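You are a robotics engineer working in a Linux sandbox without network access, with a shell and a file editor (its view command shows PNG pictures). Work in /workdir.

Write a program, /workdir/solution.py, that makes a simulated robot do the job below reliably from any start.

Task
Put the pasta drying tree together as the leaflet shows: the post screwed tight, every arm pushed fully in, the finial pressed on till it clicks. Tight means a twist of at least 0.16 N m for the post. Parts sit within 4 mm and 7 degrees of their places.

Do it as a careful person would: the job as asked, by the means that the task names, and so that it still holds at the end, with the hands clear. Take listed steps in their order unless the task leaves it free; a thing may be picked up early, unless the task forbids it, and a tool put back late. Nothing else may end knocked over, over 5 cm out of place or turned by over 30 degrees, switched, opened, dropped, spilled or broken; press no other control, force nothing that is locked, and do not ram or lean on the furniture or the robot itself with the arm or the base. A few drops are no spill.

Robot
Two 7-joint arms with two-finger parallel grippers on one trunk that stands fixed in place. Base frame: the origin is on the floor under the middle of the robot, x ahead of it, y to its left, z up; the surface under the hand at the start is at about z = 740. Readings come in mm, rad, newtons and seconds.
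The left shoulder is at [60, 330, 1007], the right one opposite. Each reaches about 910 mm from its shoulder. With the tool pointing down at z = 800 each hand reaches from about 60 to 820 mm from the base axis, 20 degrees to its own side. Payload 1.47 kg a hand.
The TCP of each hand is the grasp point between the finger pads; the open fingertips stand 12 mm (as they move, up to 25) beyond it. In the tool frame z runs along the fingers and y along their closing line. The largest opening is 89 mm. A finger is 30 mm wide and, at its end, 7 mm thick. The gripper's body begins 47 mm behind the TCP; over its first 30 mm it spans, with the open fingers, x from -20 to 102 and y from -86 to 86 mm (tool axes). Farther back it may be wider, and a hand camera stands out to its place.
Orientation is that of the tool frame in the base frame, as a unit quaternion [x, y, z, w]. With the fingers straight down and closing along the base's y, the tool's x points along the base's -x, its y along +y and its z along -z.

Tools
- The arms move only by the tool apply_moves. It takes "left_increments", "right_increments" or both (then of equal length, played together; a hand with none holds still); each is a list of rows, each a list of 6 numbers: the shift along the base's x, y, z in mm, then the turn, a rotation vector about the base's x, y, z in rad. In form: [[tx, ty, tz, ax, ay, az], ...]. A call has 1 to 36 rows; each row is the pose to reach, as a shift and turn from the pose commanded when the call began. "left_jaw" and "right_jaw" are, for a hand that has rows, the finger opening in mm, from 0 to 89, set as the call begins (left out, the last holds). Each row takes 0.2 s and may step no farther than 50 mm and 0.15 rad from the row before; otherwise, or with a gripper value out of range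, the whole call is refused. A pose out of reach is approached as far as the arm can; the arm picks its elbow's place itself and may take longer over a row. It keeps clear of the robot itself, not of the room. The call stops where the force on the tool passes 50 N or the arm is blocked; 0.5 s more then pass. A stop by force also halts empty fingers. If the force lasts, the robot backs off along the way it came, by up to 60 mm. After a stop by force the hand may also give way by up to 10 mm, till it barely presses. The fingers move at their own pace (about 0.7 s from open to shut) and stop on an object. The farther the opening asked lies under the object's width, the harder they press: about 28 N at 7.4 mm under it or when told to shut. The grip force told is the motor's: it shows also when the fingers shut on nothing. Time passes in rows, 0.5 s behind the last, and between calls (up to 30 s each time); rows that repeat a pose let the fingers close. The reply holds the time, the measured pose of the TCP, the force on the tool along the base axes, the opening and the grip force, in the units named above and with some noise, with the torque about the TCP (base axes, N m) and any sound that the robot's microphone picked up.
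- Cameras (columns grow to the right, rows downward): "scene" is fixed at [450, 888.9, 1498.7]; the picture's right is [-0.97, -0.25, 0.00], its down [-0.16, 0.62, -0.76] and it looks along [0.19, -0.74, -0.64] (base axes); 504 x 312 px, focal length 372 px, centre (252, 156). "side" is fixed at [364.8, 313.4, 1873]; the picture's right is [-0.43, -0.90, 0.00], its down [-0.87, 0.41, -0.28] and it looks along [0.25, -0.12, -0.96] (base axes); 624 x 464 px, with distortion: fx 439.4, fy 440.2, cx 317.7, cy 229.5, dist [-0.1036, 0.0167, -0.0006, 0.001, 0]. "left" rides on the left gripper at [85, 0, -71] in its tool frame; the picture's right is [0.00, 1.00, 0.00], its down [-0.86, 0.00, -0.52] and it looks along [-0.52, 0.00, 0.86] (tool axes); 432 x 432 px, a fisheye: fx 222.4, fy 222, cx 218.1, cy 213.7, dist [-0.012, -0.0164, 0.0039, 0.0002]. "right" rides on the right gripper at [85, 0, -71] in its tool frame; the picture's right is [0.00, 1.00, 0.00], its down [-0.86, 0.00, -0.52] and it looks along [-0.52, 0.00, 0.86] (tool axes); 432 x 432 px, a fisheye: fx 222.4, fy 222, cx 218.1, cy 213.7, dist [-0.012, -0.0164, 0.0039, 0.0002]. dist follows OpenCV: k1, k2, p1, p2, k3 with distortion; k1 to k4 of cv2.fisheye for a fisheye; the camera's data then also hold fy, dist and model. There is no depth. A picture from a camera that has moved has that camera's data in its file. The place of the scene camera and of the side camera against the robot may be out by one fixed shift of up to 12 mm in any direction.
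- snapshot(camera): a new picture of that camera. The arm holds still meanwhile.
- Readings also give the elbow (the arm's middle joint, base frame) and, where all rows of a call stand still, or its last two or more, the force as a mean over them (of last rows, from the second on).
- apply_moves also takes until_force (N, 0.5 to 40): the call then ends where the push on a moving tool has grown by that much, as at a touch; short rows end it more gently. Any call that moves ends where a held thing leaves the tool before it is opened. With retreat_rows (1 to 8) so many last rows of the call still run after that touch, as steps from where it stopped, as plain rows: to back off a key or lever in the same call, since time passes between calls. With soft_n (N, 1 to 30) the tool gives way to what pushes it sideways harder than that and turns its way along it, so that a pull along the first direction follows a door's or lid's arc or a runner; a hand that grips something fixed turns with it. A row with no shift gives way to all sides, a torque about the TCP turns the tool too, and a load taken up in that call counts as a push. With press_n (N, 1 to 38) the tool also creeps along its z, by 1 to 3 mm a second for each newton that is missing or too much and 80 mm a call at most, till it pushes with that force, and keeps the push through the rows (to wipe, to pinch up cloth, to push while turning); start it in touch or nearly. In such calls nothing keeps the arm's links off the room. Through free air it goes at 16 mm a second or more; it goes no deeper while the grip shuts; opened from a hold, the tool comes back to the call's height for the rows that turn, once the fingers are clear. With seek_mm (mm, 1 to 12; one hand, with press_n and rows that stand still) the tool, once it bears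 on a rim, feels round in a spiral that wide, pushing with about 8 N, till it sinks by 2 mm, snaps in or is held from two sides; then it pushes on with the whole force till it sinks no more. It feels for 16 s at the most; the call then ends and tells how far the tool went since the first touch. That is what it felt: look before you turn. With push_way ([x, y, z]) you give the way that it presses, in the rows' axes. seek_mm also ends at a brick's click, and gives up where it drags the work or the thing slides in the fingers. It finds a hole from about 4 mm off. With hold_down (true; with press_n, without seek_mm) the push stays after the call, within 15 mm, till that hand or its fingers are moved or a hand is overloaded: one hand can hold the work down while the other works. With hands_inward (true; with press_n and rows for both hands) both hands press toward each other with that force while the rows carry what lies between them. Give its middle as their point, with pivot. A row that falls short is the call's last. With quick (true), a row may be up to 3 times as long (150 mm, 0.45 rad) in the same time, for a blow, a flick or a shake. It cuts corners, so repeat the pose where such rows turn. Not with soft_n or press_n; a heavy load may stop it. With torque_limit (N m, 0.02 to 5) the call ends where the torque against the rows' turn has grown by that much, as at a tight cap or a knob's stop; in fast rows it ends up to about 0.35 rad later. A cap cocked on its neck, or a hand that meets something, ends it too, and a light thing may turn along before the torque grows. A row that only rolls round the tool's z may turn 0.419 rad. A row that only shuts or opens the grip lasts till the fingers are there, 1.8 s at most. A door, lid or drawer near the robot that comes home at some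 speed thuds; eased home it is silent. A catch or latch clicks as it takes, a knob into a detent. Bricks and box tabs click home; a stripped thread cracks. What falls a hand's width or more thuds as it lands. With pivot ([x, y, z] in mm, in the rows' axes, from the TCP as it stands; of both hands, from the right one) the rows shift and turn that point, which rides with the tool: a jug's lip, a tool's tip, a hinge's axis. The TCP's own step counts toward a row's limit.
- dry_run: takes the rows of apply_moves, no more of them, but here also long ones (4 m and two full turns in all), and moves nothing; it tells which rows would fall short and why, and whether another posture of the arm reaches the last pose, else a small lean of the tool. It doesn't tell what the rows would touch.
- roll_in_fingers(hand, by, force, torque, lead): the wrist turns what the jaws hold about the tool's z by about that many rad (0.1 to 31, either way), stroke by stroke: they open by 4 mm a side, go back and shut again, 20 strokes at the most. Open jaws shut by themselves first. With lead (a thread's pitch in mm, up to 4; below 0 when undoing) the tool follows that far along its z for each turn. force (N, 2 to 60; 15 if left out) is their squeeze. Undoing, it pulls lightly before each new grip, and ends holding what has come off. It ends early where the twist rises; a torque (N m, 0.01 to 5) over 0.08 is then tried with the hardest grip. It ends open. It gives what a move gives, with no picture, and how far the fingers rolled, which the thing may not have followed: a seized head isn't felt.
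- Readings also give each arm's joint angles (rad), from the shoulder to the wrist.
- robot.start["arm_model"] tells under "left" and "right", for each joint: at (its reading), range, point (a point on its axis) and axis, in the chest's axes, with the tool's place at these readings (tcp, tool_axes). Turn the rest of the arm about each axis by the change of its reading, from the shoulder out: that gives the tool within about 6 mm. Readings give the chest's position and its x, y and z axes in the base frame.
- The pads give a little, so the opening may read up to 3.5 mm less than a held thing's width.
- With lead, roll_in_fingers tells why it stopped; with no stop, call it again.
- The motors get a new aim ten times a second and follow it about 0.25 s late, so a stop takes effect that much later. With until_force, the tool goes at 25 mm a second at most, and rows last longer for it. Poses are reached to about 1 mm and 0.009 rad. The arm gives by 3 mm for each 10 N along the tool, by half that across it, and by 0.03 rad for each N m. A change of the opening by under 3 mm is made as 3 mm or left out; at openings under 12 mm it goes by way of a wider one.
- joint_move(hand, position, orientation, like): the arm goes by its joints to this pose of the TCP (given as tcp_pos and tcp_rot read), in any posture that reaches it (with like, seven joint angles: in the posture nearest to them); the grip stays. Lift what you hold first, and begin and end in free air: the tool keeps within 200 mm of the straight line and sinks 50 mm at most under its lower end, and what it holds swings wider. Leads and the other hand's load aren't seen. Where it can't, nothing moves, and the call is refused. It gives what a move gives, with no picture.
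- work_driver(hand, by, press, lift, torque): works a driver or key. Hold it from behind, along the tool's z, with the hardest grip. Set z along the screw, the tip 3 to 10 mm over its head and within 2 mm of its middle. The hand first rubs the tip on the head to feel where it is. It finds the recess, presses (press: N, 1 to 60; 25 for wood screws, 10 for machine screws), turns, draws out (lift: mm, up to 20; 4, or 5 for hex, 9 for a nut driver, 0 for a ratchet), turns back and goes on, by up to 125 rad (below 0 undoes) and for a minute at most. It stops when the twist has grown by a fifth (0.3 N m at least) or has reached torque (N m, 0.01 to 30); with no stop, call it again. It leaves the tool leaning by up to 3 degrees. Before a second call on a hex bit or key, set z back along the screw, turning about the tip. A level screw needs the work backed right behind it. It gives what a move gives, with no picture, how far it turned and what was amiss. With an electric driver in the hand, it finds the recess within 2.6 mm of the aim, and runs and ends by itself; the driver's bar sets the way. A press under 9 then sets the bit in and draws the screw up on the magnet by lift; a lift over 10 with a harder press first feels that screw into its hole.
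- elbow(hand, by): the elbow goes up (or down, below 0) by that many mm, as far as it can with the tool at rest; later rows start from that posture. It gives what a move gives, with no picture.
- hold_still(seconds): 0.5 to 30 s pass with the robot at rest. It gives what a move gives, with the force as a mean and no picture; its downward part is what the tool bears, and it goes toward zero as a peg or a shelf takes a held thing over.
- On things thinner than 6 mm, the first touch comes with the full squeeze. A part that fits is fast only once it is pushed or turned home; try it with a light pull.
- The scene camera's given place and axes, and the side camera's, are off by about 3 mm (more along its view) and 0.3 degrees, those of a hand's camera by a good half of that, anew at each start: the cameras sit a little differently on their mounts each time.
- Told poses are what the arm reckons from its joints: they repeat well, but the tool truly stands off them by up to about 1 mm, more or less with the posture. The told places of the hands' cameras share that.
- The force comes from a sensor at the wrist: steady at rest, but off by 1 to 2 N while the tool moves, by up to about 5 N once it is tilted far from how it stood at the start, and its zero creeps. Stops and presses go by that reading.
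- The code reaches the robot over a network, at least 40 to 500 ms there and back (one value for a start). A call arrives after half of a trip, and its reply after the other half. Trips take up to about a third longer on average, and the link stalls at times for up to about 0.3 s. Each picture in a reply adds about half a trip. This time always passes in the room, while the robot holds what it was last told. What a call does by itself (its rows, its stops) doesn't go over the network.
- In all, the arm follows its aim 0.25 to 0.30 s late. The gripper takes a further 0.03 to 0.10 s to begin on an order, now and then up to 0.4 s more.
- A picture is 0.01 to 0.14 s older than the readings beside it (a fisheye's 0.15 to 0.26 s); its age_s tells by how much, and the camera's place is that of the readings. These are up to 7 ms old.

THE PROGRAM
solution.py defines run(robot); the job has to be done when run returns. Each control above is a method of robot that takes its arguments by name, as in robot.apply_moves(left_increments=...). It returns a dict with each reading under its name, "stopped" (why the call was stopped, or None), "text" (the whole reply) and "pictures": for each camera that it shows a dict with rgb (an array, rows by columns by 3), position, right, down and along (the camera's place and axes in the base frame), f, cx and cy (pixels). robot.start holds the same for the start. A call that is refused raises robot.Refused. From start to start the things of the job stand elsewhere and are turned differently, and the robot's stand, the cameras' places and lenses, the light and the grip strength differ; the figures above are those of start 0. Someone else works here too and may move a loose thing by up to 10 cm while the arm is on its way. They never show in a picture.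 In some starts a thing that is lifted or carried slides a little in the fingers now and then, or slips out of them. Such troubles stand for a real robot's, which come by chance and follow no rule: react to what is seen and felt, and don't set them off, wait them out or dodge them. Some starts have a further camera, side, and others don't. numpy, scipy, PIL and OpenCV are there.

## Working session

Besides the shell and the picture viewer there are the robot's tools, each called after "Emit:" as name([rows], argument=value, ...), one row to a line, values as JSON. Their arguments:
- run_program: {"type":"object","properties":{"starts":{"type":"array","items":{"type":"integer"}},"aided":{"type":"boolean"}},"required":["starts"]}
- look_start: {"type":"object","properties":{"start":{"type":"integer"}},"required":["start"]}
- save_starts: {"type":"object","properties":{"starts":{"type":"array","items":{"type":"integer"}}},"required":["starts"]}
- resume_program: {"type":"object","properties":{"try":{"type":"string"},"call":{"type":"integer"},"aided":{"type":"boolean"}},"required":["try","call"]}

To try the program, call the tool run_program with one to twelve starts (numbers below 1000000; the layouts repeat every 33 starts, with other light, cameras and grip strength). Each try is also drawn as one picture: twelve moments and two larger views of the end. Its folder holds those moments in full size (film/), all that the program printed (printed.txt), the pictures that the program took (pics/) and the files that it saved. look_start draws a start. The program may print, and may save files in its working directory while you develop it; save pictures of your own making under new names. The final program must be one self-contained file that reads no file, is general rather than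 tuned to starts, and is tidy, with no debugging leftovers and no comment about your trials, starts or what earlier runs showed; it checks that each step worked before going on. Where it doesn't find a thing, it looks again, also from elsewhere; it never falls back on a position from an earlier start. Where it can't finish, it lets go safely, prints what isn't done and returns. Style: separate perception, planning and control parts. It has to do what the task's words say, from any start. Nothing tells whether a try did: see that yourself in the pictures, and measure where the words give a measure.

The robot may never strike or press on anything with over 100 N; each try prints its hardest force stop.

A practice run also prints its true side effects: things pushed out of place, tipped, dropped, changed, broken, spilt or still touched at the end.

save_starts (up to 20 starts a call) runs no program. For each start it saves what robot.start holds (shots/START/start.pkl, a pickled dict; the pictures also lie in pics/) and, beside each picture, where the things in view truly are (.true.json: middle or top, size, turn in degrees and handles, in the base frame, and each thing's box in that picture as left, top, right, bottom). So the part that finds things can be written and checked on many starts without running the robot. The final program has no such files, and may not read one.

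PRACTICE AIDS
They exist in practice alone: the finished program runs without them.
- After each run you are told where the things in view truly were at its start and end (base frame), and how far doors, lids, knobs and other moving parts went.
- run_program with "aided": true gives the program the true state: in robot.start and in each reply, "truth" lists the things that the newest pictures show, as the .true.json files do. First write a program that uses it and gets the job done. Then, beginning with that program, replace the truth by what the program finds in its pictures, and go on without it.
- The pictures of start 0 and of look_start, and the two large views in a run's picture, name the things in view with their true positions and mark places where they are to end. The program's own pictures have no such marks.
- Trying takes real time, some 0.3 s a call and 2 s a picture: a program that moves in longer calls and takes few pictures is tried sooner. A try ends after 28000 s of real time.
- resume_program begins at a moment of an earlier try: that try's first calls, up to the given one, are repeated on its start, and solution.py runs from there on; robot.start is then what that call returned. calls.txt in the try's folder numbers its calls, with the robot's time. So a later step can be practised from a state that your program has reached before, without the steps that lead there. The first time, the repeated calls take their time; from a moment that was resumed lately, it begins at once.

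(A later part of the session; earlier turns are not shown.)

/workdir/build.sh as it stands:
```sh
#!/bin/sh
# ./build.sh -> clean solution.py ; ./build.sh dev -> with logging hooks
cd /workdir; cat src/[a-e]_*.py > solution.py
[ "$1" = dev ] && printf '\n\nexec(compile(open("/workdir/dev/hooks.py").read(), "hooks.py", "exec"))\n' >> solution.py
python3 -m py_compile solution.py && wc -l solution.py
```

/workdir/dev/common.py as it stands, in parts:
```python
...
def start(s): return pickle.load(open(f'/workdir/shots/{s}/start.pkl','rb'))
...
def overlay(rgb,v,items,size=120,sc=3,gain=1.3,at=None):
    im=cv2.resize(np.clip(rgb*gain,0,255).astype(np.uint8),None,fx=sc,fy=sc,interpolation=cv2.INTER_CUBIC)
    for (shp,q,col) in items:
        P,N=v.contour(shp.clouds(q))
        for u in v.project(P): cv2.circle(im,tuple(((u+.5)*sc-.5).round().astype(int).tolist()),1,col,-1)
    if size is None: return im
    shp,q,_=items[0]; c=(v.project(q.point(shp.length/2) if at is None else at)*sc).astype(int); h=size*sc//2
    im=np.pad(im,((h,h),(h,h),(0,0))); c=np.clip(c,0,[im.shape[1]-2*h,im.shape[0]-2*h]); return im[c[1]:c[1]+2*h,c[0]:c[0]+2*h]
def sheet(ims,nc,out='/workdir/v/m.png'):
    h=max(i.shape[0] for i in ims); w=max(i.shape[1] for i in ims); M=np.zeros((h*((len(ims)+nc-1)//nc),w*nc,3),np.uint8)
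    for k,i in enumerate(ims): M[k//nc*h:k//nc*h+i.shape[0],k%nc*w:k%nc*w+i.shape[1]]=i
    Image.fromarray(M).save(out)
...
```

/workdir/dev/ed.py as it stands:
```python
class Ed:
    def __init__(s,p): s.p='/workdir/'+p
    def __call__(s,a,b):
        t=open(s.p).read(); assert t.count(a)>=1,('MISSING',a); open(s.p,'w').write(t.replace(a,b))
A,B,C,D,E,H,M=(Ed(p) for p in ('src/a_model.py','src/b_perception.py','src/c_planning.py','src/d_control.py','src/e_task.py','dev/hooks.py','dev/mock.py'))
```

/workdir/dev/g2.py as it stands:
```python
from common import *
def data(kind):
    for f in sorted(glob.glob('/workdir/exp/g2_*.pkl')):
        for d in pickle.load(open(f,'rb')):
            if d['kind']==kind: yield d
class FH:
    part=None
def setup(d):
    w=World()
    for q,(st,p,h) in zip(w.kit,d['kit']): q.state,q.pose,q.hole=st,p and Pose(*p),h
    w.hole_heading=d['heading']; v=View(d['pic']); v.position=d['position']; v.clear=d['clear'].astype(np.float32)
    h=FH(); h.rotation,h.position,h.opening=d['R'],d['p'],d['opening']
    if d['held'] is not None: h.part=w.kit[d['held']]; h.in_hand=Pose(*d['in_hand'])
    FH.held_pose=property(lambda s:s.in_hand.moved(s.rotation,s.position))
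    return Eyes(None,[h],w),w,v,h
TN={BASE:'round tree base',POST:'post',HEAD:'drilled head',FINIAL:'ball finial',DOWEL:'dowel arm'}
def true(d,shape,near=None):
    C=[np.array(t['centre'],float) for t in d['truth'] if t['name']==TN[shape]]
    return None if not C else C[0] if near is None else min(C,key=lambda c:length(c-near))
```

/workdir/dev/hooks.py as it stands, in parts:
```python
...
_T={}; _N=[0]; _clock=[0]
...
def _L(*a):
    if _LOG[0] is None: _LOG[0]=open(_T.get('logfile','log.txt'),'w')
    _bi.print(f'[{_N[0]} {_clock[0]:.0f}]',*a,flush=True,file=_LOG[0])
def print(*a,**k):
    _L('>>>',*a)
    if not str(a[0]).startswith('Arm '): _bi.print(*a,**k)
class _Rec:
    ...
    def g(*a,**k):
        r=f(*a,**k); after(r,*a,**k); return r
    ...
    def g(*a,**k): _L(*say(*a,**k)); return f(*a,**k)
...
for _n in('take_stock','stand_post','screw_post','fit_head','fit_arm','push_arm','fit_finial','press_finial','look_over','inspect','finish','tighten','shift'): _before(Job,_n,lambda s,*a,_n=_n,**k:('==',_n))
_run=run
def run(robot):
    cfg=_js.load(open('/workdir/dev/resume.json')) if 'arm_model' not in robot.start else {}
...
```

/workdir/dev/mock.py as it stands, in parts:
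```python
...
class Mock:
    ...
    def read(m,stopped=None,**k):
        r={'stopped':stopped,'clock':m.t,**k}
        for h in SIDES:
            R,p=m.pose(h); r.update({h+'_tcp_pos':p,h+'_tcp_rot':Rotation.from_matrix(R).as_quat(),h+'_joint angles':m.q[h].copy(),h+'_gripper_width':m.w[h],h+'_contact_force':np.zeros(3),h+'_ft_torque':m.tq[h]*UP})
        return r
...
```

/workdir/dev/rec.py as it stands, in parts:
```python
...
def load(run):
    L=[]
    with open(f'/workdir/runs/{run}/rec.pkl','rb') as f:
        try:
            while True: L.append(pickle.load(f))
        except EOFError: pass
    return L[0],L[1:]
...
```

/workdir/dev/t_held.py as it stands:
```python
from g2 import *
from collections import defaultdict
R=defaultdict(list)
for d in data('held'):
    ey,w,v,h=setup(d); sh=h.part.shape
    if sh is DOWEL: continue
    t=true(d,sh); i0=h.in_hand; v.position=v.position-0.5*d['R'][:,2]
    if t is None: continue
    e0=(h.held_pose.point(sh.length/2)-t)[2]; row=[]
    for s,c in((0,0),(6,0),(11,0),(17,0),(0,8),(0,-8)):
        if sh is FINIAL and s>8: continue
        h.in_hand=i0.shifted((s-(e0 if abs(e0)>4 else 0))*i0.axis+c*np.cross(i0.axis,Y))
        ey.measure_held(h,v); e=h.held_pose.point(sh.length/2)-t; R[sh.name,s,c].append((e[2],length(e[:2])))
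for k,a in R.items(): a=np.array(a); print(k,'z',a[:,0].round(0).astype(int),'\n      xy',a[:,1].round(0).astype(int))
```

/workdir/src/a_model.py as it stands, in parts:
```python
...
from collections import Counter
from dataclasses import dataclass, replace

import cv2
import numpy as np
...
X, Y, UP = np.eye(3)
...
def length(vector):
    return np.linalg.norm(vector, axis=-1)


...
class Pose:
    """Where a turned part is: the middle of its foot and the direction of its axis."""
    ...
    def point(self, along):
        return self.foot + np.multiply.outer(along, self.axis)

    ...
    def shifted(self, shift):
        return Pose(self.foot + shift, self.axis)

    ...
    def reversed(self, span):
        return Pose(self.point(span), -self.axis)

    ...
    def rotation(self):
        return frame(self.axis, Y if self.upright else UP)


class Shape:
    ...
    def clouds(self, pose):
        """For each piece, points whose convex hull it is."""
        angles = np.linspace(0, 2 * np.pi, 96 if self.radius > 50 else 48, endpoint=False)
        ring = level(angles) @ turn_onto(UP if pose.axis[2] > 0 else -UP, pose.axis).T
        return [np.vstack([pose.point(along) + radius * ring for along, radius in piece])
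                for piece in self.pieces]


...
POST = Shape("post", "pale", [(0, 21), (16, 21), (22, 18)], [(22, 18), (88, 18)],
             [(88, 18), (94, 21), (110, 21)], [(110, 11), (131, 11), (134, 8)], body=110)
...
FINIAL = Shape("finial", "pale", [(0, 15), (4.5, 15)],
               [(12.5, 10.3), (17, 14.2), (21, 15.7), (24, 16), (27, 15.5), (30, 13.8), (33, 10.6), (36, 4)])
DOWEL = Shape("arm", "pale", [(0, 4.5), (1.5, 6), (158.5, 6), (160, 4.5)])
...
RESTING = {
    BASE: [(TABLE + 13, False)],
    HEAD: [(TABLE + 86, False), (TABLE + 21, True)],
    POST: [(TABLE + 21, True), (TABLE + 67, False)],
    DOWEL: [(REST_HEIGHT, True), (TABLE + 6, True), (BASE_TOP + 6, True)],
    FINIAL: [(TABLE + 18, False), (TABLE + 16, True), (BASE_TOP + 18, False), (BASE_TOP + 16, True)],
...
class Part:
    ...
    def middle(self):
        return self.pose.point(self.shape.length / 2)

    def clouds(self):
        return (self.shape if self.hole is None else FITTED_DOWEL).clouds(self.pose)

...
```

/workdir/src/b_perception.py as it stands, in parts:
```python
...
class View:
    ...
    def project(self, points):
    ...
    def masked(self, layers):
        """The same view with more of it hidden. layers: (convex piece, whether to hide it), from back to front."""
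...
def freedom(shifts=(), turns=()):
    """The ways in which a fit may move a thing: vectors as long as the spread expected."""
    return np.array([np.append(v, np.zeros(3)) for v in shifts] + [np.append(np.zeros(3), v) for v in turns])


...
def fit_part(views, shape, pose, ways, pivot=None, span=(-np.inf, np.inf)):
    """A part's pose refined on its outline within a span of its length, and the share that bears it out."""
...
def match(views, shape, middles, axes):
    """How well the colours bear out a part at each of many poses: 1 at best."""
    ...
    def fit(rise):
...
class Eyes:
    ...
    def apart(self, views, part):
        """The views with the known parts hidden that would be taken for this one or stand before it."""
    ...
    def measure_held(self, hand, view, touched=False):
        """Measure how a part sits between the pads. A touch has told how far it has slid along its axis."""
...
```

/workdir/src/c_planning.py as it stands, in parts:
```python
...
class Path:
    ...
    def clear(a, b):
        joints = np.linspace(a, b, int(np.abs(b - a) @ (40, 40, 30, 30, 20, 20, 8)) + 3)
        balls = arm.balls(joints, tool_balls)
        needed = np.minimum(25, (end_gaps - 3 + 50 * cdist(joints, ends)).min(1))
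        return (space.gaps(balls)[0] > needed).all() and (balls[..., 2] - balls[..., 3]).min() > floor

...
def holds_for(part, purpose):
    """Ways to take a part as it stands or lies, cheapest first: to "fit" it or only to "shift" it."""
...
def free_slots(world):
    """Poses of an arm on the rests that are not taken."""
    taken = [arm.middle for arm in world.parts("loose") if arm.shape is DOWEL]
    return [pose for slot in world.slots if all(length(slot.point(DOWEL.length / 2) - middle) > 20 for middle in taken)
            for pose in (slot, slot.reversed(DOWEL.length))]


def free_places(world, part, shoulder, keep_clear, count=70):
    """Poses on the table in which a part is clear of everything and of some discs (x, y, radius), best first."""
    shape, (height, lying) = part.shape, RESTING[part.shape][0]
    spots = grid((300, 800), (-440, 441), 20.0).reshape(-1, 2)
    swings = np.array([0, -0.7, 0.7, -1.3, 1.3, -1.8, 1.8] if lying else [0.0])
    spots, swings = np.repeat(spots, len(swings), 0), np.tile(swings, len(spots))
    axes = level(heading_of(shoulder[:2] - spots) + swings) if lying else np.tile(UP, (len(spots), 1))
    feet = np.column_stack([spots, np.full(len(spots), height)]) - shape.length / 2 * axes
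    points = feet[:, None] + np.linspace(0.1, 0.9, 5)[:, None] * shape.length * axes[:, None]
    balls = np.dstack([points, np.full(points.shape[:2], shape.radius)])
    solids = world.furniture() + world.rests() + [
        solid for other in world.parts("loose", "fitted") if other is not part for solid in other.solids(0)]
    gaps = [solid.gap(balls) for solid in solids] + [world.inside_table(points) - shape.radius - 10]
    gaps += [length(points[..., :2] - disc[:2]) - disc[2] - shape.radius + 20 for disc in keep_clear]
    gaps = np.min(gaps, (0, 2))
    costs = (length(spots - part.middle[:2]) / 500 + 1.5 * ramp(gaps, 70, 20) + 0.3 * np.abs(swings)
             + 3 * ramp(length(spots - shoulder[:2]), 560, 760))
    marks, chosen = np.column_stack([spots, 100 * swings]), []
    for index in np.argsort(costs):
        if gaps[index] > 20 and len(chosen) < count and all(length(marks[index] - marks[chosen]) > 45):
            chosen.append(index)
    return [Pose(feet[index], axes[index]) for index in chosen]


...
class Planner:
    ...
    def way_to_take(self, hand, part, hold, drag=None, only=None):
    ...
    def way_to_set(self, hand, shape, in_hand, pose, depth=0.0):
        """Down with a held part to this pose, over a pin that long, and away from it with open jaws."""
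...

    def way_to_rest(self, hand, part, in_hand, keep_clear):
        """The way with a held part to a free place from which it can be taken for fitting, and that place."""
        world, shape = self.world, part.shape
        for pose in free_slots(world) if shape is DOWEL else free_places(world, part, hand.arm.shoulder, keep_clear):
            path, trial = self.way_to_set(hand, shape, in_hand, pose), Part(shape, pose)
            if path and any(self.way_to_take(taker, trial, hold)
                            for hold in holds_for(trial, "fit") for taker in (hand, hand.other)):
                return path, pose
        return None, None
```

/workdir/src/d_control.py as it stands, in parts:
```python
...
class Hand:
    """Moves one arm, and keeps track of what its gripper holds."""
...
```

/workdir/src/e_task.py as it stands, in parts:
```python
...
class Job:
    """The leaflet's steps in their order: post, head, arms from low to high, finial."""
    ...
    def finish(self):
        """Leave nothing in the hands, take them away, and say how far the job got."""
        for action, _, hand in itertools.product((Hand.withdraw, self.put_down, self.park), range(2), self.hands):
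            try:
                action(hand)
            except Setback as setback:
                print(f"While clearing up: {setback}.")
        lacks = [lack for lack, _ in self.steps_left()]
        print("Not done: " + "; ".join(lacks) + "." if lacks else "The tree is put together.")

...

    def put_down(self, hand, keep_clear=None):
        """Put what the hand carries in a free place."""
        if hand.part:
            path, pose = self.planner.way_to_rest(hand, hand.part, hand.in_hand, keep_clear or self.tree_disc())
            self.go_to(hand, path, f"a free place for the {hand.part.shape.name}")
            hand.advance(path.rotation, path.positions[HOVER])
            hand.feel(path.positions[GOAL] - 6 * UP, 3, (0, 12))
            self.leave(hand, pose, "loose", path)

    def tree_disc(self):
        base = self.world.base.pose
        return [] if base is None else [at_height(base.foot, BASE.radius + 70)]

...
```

```bash
cd /workdir/dev; cat > t_held2.py <<'E'
from g2 import *
ims=[]
for d in data('held'):
    ey,w,v,h=setup(d); sh=h.part.shape
    if sh is not FINIAL: continue
    t=true(d,sh); p0=h.held_pose; v.position=v.position-0.5*d['R'][:,2]
    pose,share=fit_part(ey.apart([v],h.part),sh,p0,freedom([2.5*X,2.5*Y,2.5*UP]))
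    ey.measure_held(h,v); print(d['run'],d['n'],'before',(p0.point(18)-t).round(1),'after',(h.held_pose.point(18)-t).round(1),'share %.2f'%share)
    ims.append(overlay(d['pic']['rgb'],v,[(sh,h.held_pose,(0,255,0)),(sh,p0,(255,0,255))],120,2,gain=1.5))
sheet(ims,5)
E
python3 t_held2.py
```

```text
020_start0 418 before [ 0.  -0.6  0.1] after [ 0.4 -0.1  0.9] share 0.92
020_start15 498 before [ 0.4  0.3 -0.2] after [0.8 0.3 0.5] share 0.58
020_start16 413 before [0.4 0.7 0.6] after [0.3 1.  0.9] share 1.00
020_start19 381 before [0.5 0.6 0.3] after [ 0.5  0.8 -3.5] share 0.93
020_start3 499 before [-0.4  2.1  0.6] after [-0.2  1.7 -0.4] share 0.64
020_start7 403 before [-0.5 -0.7  0.3] after [-0.5 -0.7  0.3] share 0.50
023_start1 440 before [-0.5  0.1 -0.6] after [0.6 0.4 0.3] share 0.98
023_start10 363 before [ 0.  -0.  -0.5] after [ 0.1 -0.  -0. ] share 1.00
023_start11 411 before [-0.2  1.   0.1] after [-0.1  1.2  0.1] share 0.85
023_start12 358 before [ 1.7 -0.1 -0.6] after [ 0.7  0.2 -0.2] share 0.67
023_start4 359 before [ 0.3 -0.3  0. ] after [0.2 0.4 0.2] share 1.00
023_start6 397 before [ 0.2  0.4 -0.4] after [0.3 0.7 0.5] share 0.73
023_start8 695 before [ 0.5  0.2 -0.1] after [ 0.5  0.2 -0.1] share 0.36
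```

View /workdir/v/m.png

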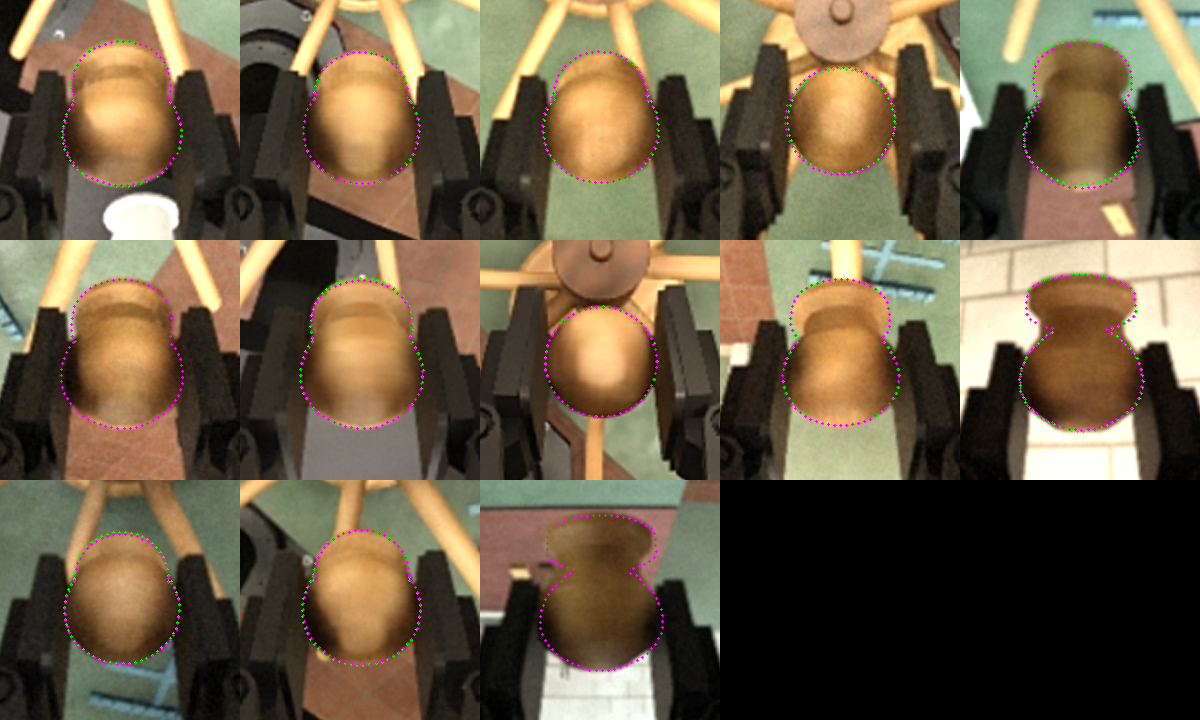

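```bash
cd /workdir/dev; python3 - <<'E'
from ed import *
B('''                                   freedom([4 * start.axis, 0.5 * hand.rotation[:, 1]]))
            fits.append((share - 0.005 * guess, (start.foot - pose.foot) @ start.axis))
        share, slide = max(fits)
        hand.in_hand = before.shifted(-slide * before.axis) if share > 0.45 and slide > 3.5 else before
''','''                                   freedom([(4 if guess else 0.5) * start.axis, 0.5 * hand.rotation[:, 1]]))
            fits.append((share - 0.1 * (guess > 0), (start.foot - pose.foot) @ start.axis))
        share, slide = max(fits)
        hand.in_hand = before.shifted(-slide * before.axis) if share > 0.35 and slide > 3.5 else before
''')
E
python3 t_held.py | grep -A1 ", 0)" | grep -v "^--"
```

```text
('post', 0, 0) z [ 0  0  0  0 -1 -1 -1  1  1  0  0  0  0  0  0 -1 -1 -1 -1 -2 -2 -1] 
      xy [0 1 2 1 1 1 1 2 2 1 1 1 2 1 1 0 1 0 1 0 0 0]
('post', 6, 0) z [ 0  0  0  0 -1 -1 -1  1  1  0  0  0  0  0  0 -1 -1 -1 -1 -2 -2 -1] 
      xy [0 1 2 1 1 1 1 2 1 1 1 1 2 1 1 0 0 0 0 1 1 0]
('post', 11, 0) z [ 0  0  0  0 -1 -1 -1  1  1  1  0  0  0  0  0 -1 -1 -1 -1 -2 -2 -1] 
      xy [0 1 2 1 1 1 1 2 1 1 1 1 2 1 1 0 0 0 0 1 1 0]
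('post', 17, 0) z [ 0  0  0  0 -1 -1 -1  1  1  1  0  0  0  0  0 -1 -1 -1 -1 -2 -2 -1] 
      xy [0 1 2 1 1 1 1 2 1 1 1 1 2 1 1 0 0 0 0 1 1 0]
('head', 0, 0) z [-1 -1  0  0  0 -1  0 -1 -1 -1 -1 -2 -1 -1] 
      xy [2 1 0 1 1 1 1 1 1 1 0 0 0 0]
('head', 6, 0) z [ 0  0  0  0  0 -1  0 -2 -1 -1 -1 -2 -1 -1] 
      xy [2 1 1 1 1 1 1 1 1 1 0 0 0 0]
('head', 11, 0) z [ 0  0  0  0  0 -1 10 -2 -1 -1 -1 -2 -1 -1] 
      xy [2 1 0 1 1 1 2 1 1 1 0 0 0 0]
('head', 17, 0) z [ 0  0  0  0  0 -1  0 -1 -1 -1 -1 -2 -1 -1] 
      xy [2 1 0 1 1 1 1 1 1 1 0 0 0 0]
('finial', 0, 0) z [1 0 1 0 0 0 0 0 0 0 0 0 0] 
      xy [0 1 1 1 2 1 1 0 1 1 0 1 1]
('finial', 6, 0) z [ 1  1  1 -3 -1 -1  0  4  0  0  0  1  6] 
      xy [0 1 1 1 2 1 1 0 1 1 0 1 1]
```

```bash
cd /workdir/dev; python3 - <<'E'
from ed import *
C('''    def way_to_rest(self, hand, part, in_hand, keep_clear):
        """The way with a held part to a free place from which it can be taken for fitting, and that place."""
        world, shape = self.world, part.shape
        for pose in free_slots(world) if shape is DOWEL else free_places(world, part, hand.arm.shoulder, keep_clear):
            path, trial = self.way_to_set(hand, shape, in_hand, pose), Part(shape, pose)
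            if path and any(self.way_to_take(taker, trial, hold)
                            for hold in holds_for(trial, "fit") for taker in (hand, hand.other)):
                return path, pose
        return None, None
''','''    def way_to_rest(self, hand, part, in_hand, keep_clear, for_good=False):
        """The way with a held part to a free place, and that place. It must be fit to be taken again, unless for good."""
        world, shape = self.world, part.shape
        poses = free_slots(world) if shape is DOWEL else []
        if for_good or shape is not DOWEL:
            poses += free_places(world, part, hand.arm.shoulder, keep_clear)
        for pose in poses:
            path, trial = self.way_to_set(hand, shape, in_hand, pose), Part(shape, pose)
            if path and (for_good or any(self.way_to_take(taker, trial, hold)
                                         for hold in holds_for(trial, "fit") for taker in (hand, hand.other))):
                return path, pose
        return None, None
''')
C("shape, (height, lying) = part.shape, RESTING[part.shape][0]","shape, (height, lying) = part.shape, RESTING[part.shape][1 if part.shape is DOWEL else 0]")
E('''        for action, _, hand in itertools.product((Hand.withdraw, self.put_down, self.park), range(2), self.hands):
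''','''        actions = Hand.withdraw, partial(self.put_down, for_good=True), self.park
        for action, _, hand in itertools.product(actions, range(2), self.hands):
''')
E('''    def put_down(self, hand, keep_clear=None):''','''    def put_down(self, hand, keep_clear=None, for_good=False):''')
E('''            path, pose = self.planner.way_to_rest(hand, hand.part, hand.in_hand, keep_clear or self.tree_disc())
''','''            keep_clear = keep_clear or self.tree_disc()
            path, pose = self.planner.way_to_rest(hand, hand.part, hand.in_hand, keep_clear, for_good)
''')
A("from dataclasses import dataclass, replace\n","from dataclasses import dataclass, replace\nfrom functools import partial\n")
H("_run=run\n",'''if _os.path.exists('/workdir/dev/stress.json') and not _T.get('replay'):
    _SP=_js.load(open('/workdir/dev/stress.json')); _SC=Counter(); _SK={}
    _take=Job.take
    def _take2(s,g):
        n=g.part.shape.name; _SC[n]+=1; _SK.clear()
        if _SC[n] in _SP.get(n,{}).get('carries',[]):
            _SK['left']=int(np.random.default_rng(int(abs(g.part.middle[0])*10)).integers(*_SP[n]['calls']))
        return _take(s,g)
    Job.take=_take2
    _hcall=Hand.call
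    def _hcall2(s,control,**k):
        r=_hcall(s,control,**k)
        if s.part and control!='snapshot' and 'left' in _SK:
            _SK['left']-=1
            if _SK['left']<=0:
                _SK.clear(); _L('!!! test drop',s.part.shape.name); _bi.print('(test drop)')
                for jaw in (min(s.width+22,89),0): _hcall(s,'apply_moves',**{s.side+'_increments':[[0.]*6]*2,s.side+'_jaw':float(jaw)})
        return r
    Hand.call=_hcall2
_run=run
''')
E
cat > stress.json <<'E'
{"head":{"carries":[1],"calls":[2,7]},"finial":{"carries":[1],"calls":[2,8]},"arm":{"carries":[4],"calls":[3,7]}}
E
cd ..; ./build.sh dev; awk 'length>120{print FILENAME": "FNR}' src/*.py; cd dev; (OMP_NUM_THREADS=1 python3 mock.py 0 2 drop=2 > /tmp/m1.txt 2>&1 & OMP_NUM_THREADS=1 python3 mock.py 8 13 drop=3 > /tmp/m2.txt 2>&1; wait); cat /tmp/m1.txt /tmp/m2.txt
```

```text
2399 solution.py
src/c_planning.py: 531
0 OK sim 622s calls 357 pics 64 cpu 37s grips 13 {'held post hits post': (33, None)} ['Setback: the post slipped out of the fingers.']
2 OK sim 574s calls 337 pics 60 cpu 30s grips 12 {'held head hits head': (86, None)} ['Setback: the head slipped out of the fingers.']
8 OK sim 605s calls 354 pics 62 cpu 35s grips 13 {'held head hits head': (97, None), 'rim finial': (338, np.float64(0.8))} ['Setback: the head slipped out of the fingers.']
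13 FAIL sim 424s calls 226 pics 54 cpu 28s grips 7 {'held head hits head': (104, None), 'dropped head': (195, np.float64(12.567727991256561))} ['Setback: the head slipped out of the fingers.', 'Setback: the head has to be taken in another way.', 'Setback: the head has gone down beside its pin.', 'Not done: the head is not on the post; only 0 of 8 arms are in; the arms have not been looked over; the finial is not on the head; the finial has not clicked.']
```

```bash
cd /workdir/dev; python3 - <<'E'
from ed import *
C('''"""The way with a held part to a free place, and that place. It must be fit to be taken again, unless for good."""''','''"""The way with a held part to a free place, and that place; unless for good, it can be taken again there."""''')
E
OMP_NUM_THREADS=1 python3 mock.py 13 drop=3 -v > /tmp/m3.txt 2>&1; grep -n "Setback\|WARN\|While" /tmp/m3.txt; awk '$1>=100 && $1<=150 || /Setback|WARN/' /tmp/m3.txt | cut -c1-130 | head -70
```

```text
105:   WARN held head hits head None
107:Setback: the head slipped out of the fingers.
116:Setback: the head has to be taken in another way.
132:Setback: the head has gone down beside its pin.
139:Setback: the head has gone down beside its pin.
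162:Setback: the head has gone down beside its pin.
169:Setback: the head has gone down beside its pin.
192:Setback: the head has gone down beside its pin.
199:Setback: the head has gone down beside its pin.
205:   WARN dropped head 12.567727991256561
223:Setback: the head has gone down beside its pin.
230:Setback: the head has gone down beside its pin.
100 right move 2 [ 480.34 -172.26  951.67] 66.0 {} None
101 right move 8 [ 480.34 -172.26  893.67] 66.0 {'until_force': 4} None
102 right move 1 [ 480.34 -172.26  893.67] 41.6 {'right_jaw': 0.0} None
103 right move 2 [ 480.34 -172.26  911.67] 41.6 {} None
   WARN held head hits head None
104 right move 4 [ 479.78 -171.69  973.67] 0 {} None
Setback: the head slipped out of the fingers.
105 right move 1 [ 479.78 -171.69  973.67] 60.0 {'right_jaw': 60.0} None
106 right joint [ 353.72 -290.38 1145.33] [ 0.2  -1.04  0.01  2.49 -0.11  1.16  0.22]
107 right joint [ 447.37 -292.09  825.36] [-0.19  0.21  0.07  2.25  0.47  1.08 -2.52]
108 right joint [ 380.08 -216.56  972.03] [ 0.34 -0.11  0.01  2.12 -0.02  1.52 -0.02]
109 right joint [ 347.63 -142.35  825.36] [ 0.88  0.05 -0.05  2.45 -0.53  1.02  2.51]
110 right joint [ 372.6  -253.82  853.9 ] [-0.39 -0.54  0.5   2.94  1.28  0.7  -1.61]
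111 right move 1 [ 372.6  -253.82  853.9 ] 68.0 {'right_jaw': 68.0} None
112 right move 3 [ 375.39 -247.32  831.9 ] 68.0 {} None
Setback: the head has to be taken in another way.
113 right move 3 [ 372.6  -253.83  853.9 ] 68.0 {} None
114 right joint [ 353.72 -290.38 1145.33] [ 0.2  -1.04  0.01  2.49 -0.11  1.16  0.22]
115 right joint [ 437.3  -180.35  853.35] [ 0.97  0.65 -0.6   1.67  0.08  1.67  2.73]
116 right move 3 [ 430.42 -186.32  831.35] 68.0 {} None
117 right move 2 [ 431.1  -185.73  831.35] 68.0 {} None
118 right move 8 [ 412.97 -201.49  773.35] 68.0 {'until_force': 4} None
119 right move 1 [ 412.97 -201.49  773.35] 41.6 {'right_jaw': 0.0} None
120 right move 2 [ 412.97 -201.49  791.35] 41.6 {} None
121 right move 5 [ 437.3  -180.35  853.35] 41.6 {} None
122 right joint [ 438.77 -100.45 1112.69] [ 0.3   0.15 -0.07  1.52  0.55  1.87  1.68]
123 right joint [ 516.36  -50.81 1029.13] [0.12 0.31 0.14 1.62 0.71 1.5  1.15]
124 right move 2 [ 516.65  -51.13 1029.13] 41.6 {} None
125 right move 2 [ 516.65  -51.13 1029.13] 41.6 {} None
126 right move 2 [ 515.91  -50.03 1029.14] 41.6 {} None
127 right move 101 [515.91 -50.03 968.82] 41.6 {'until_force': 4} None
Setback: the head has gone down beside its pin.
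128 right move 4 [ 516.65  -51.13 1029.13] 41.6 {} None
129 right joint [ 515.91  -50.03 1028.82] [0.12 0.3  0.14 1.62 0.71 1.49 1.15]
130 right move 2 [ 515.89  -50.07 1028.82] 41.6 {} None
131 right move 2 [ 515.89  -50.07 1028.82] 41.6 {} None
132 right move 2 [ 515.53  -49.41 1028.87] 41.6 {} None
133 right move 101 [515.53 -49.41 968.53] 41.6 {'until_force': 4} None
Setback: the head has gone down beside its pin.
134 right move 4 [ 515.89  -50.07 1028.83] 41.6 {} None
135 right joint [ 476.17 -176.74 1055.6 ] [-0.09  0.09  0.1   1.79  0.63  1.66  0.98]
136 right joint [ 485.12 -448.86  915.53] [-0.55  0.49  0.07  1.61  0.36  1.73  0.5 ]
137 right move 4 [ 485.12 -448.86  868.53] 41.6 {} None
138 right move 57 [ 485.12 -448.85  851.24] 41.6 {'until_force': 3} force
139 right move 1 [ 485.12 -448.85  851.24] 60.0 {'right_jaw': 60.0} None
140 right move 5 [ 499.55 -473.74  921.11] 60.0 {} None
141 right move 4 [ 509.16 -490.32  967.7 ] 60.0 {} None
142 right joint [ 479.98 -440.    973.67] [-0.26 -0.12 -0.    2.15 -0.    1.11  0.53]
143 right move 1 [ 479.98 -440.    973.67] 66.0 {'right_jaw': 66.0} None
144 right move 2 [ 480.   -440.    951.67] 66.0 {} None
145 right move 2 [ 473.13 -432.26  951.67] 66.0 {} None
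146 right move 8 [ 473.13 -432.26  893.67] 66.0 {'until_force': 4} None
147 right move 1 [ 473.13 -432.26  893.67] 41.6 {'right_jaw': 0.0} None
148 right move 2 [ 473.13 -432.26  911.67] 41.6 {} None
149 right move 4 [ 479.98 -440.    973.67] 41.6 {} None
150 right joint [ 476.22 -263.89 1091.05] [ 0.16 -0.19 -0.    1.89 -0.    1.44  0.55]
Setback: the head has gone down beside its pin.
Setback: the head has gone down beside its pin.
Setback: the head has gone down beside its pin.
Setback: the head has gone down beside its pin.
   WARN dropped head 12.567727991256561
Setback: the head has gone down beside its pin.
Setback: the head has gone down beside its pin.
```

```bash
cd /workdir/dev; python3 - <<'E'
from ed import *
B('''        fits.append((share + match(views, shape, pose.point(shape.length / 2)[None], pose.axis[None])[0], share, pose))
    return max(fits, key=lambda fit: fit[0])
''','''        fits.append((share + match(views, shape, pose.point(shape.length / 2)[None], pose.axis[None])[0], share, pose))
    return max(fits, key=lambda fit: fit[0] + 0.03 * (fit is fits[0]) + 0.2 * right_way_round(views, shape, fit[2]))
''')
B('''def fit_resting(views, shape, pose):''','''def right_way_round(views, shape, pose):
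    """How clearly a lying part's pin shows at its top and not at its foot, from -1 to 1."""
    if pose.upright or shape.body == shape.length:
        return 0.0
    out = np.linspace(3, shape.length - shape.body - 2, 6)
    points, votes = pose.point(np.array([shape.body + out, -out])), []
    for view in views:
        view = view.masked((cloud, True) for cloud in shape.clouds(pose)[:-1])
        colour, seen = view.read(shape.colour, view.project(points))
        votes.append(((2 * colour - 1) * seen).sum(1) / (seen.sum(1) + 0.5) @ (0.5, -0.5))
    return np.mean(votes)


def fit_resting(views, shape, pose):''')
E
cat > t_end.py <<'E'
from holes import *
D=[d for d in data('near') if d['shape']=='post']
for d in D:
    v=view(d); p=Pose(*d['after']); out=[]
    if p.upright: continue
    for q in (p,p.reversed(110)):
        s,sh,r=fit_resting([v],POST,q); t=[np.array(t['centre']) for t in d['truth'] if t['name']=='post']
        out.append('%.2f err %.0f'%(right_way_round([v],POST,r),length(r.point(67)-t[0]) if t else -1))
    print(d['n'],out,end=' | ')
E
python3 t_end.py; echo; (OMP_NUM_THREADS=1 python3 mock.py 13 8 14 drop=3 > /tmp/m1.txt 2>&1 & OMP_NUM_THREADS=1 python3 mock.py 2 17 18 drop=2 > /tmp/m2.txt 2>&1; wait); cat /tmp/m1.txt /tmp/m2.txt
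```

```text
19 ['0.85 err 0', '0.85 err 0'] | 21 ['0.45 err 1', '0.45 err 1'] | 35 ['0.88 err 3', '0.88 err 3'] | 37 ['0.87 err 2', '0.87 err 2'] | 20 ['0.85 err 2', '0.85 err 2'] | 22 ['0.45 err 2', '0.45 err 2'] | 36 ['0.43 err 1', '0.33 err 25'] | 39 ['0.85 err 1', '0.85 err 1'] | 41 ['0.45 err 1', '0.45 err 1'] | 55 ['0.88 err 1', '0.88 err 1'] | 57 ['0.59 err 2', '0.59 err 2'] | 71 ['0.44 err 24', '0.44 err 24'] | 74 ['0.90 err 1', '0.90 err 1'] | 76 ['0.87 err 2', '0.87 err 2'] | 21 ['0.85 err 1', '0.85 err 1'] | 23 ['0.45 err 1', '0.45 err 1'] | 37 ['0.90 err 1', '0.90 err 1'] | 39 ['0.87 err 1', '0.87 err 1'] | 20 ['0.27 err 1', '0.27 err 1'] | 22 ['0.14 err 1', '0.14 err 1'] | 19 ['0.91 err 2', '0.91 err 2'] | 21 ['0.88 err 2', '0.88 err 2'] | 39 ['-0.44 err 4', '0.64 err 23'] | 42 ['0.88 err 1', '0.88 err 1'] | 44 ['0.88 err 1', '0.88 err 1'] | 72 ['0.90 err 1', '0.90 err 1'] | 74 ['0.87 err 1', '0.87 err 1'] | 19 ['0.90 err 1', '0.90 err 1'] | 21 ['0.87 err 1', '0.87 err 1'] | 
13 OK sim 619s calls 353 pics 62 cpu 37s grips 13 {'held head hits head': (104, None)} ['Setback: the head slipped out of the fingers.']
8 OK sim 605s calls 354 pics 62 cpu 35s grips 13 {'held head hits head': (97, None), 'rim finial': (338, np.float64(0.8))} ['Setback: the head slipped out of the fingers.']
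14 OK sim 586s calls 338 pics 60 cpu 46s grips 12 {'held arm hits arm': (105, None), 'rim finial': (326, np.float64(0.7))} ['Setback: the arm slipped out of the fingers.']
2 OK sim 574s calls 337 pics 60 cpu 30s grips 12 {'held head hits head': (86, None)} ['Setback: the head slipped out of the fingers.']
17 OK sim 569s calls 333 pics 57 cpu 36s grips 12 {'held head hits head': (79, None)} ['Setback: the head slipped out of the fingers.']
18 OK sim 600s calls 342 pics 61 cpu 34s grips 12 {'held head hits head': (81, None)} ['Setback: the head slipped out of the fingers.']
```

```bash
cd /workdir/dev; cat > t_end2.py <<'E'
from holes import *
D=[d for d in data('near') if d['shape']=='post']; ims=[]
for d in D:
    v=view(d); p=Pose(*d['after']); t=[np.array(t['centre']) for t in d['truth'] if t['name']=='post']
    if p.upright or not t: continue
    R=[fit_resting([v],POST,q) for q in (p,p.reversed(110))]
    if max(length(r[2].point(67)-t[0]) for r in R)>10 or right_way_round([v],POST,R[0][2])<0.3:
        print(d['n'],[(round(float(r[0]),2),round(float(r[1]),2),round(float(right_way_round([v],POST,r[2])),2),round(length(r[2].point(67)-t[0]))) for r in R])
        ims.append(overlay(d['view']['pic']['rgb']*(0.5+0.5*v.clear[...,None]),v,[(POST,R[1][2],(0,255,0))],260,2,gain=1.2))
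sheet(ims,3)
E
python3 t_end2.py
```

```text
36 [(0.0, 0.0, 0.43, 1), (0.0, 0.0, 0.33, 25)]
71 [(0.7, 0.68, 0.44, 24), (0.7, 0.68, 0.44, 24)]
20 [(1.85, 0.99, 0.27, 1), (1.85, 0.99, 0.27, 1)]
22 [(1.58, 0.98, 0.14, 1), (1.58, 0.98, 0.14, 1)]
39 [(0.63, 0.34, -0.44, 4), (0.34, 0.11, 0.64, 23)]
```

View /workdir/v/m.png

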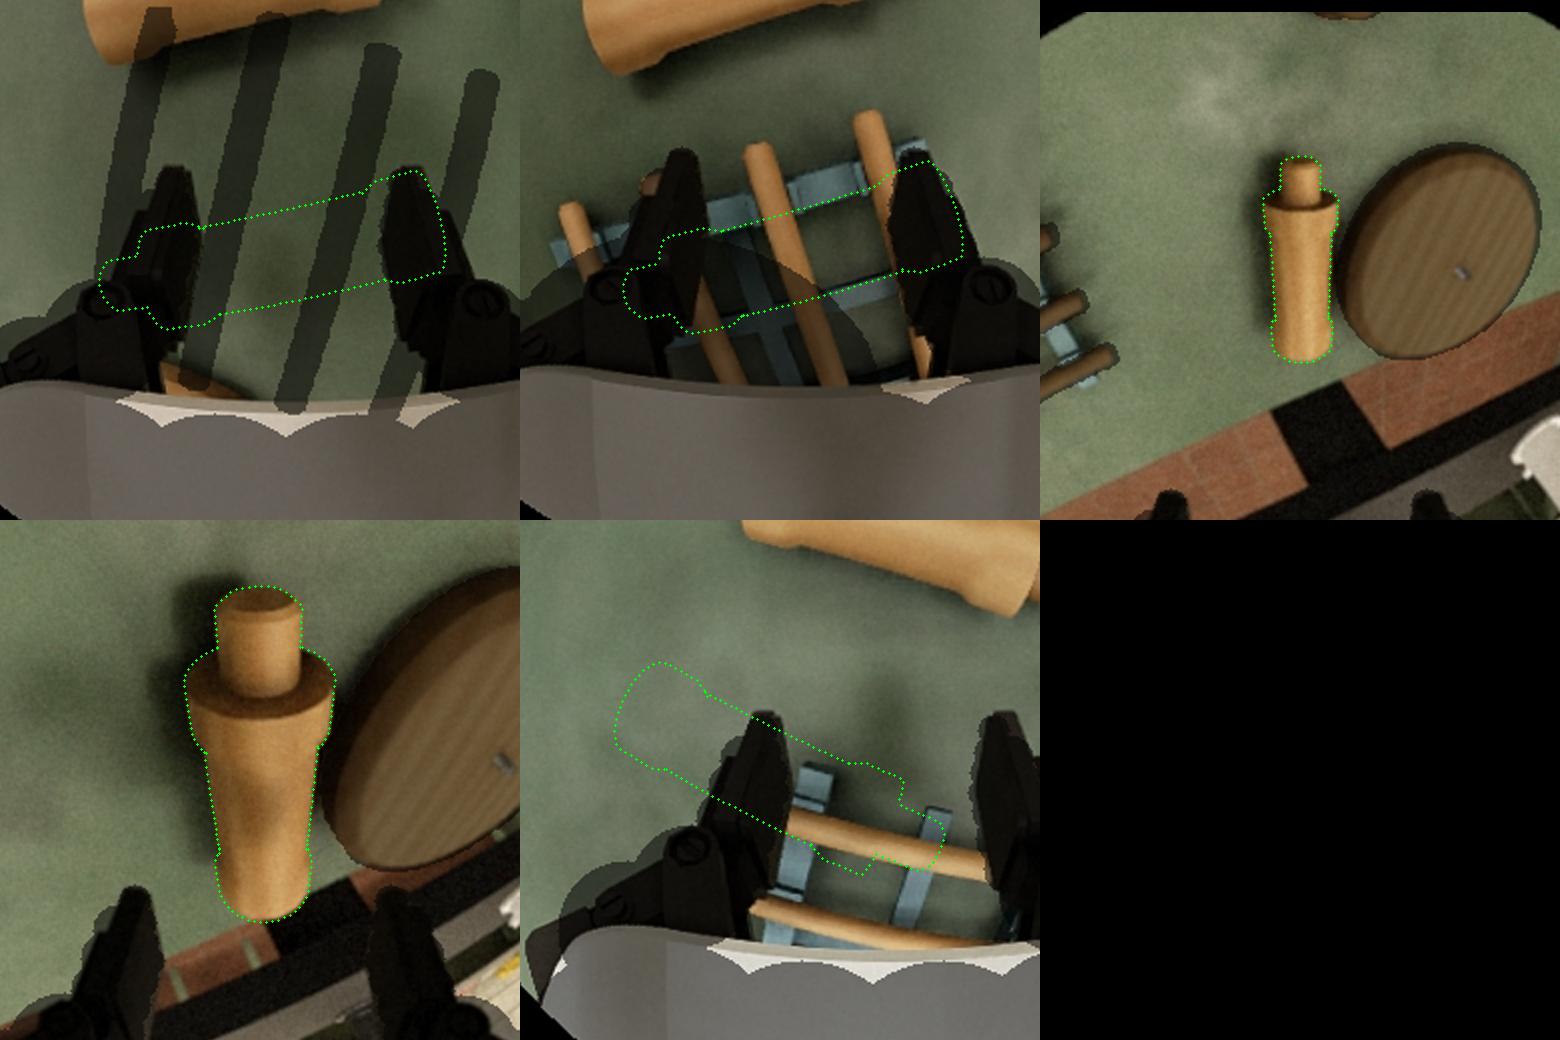

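```bash
cd /workdir; ./build.sh dev
```

```text
2412 solution.py
```

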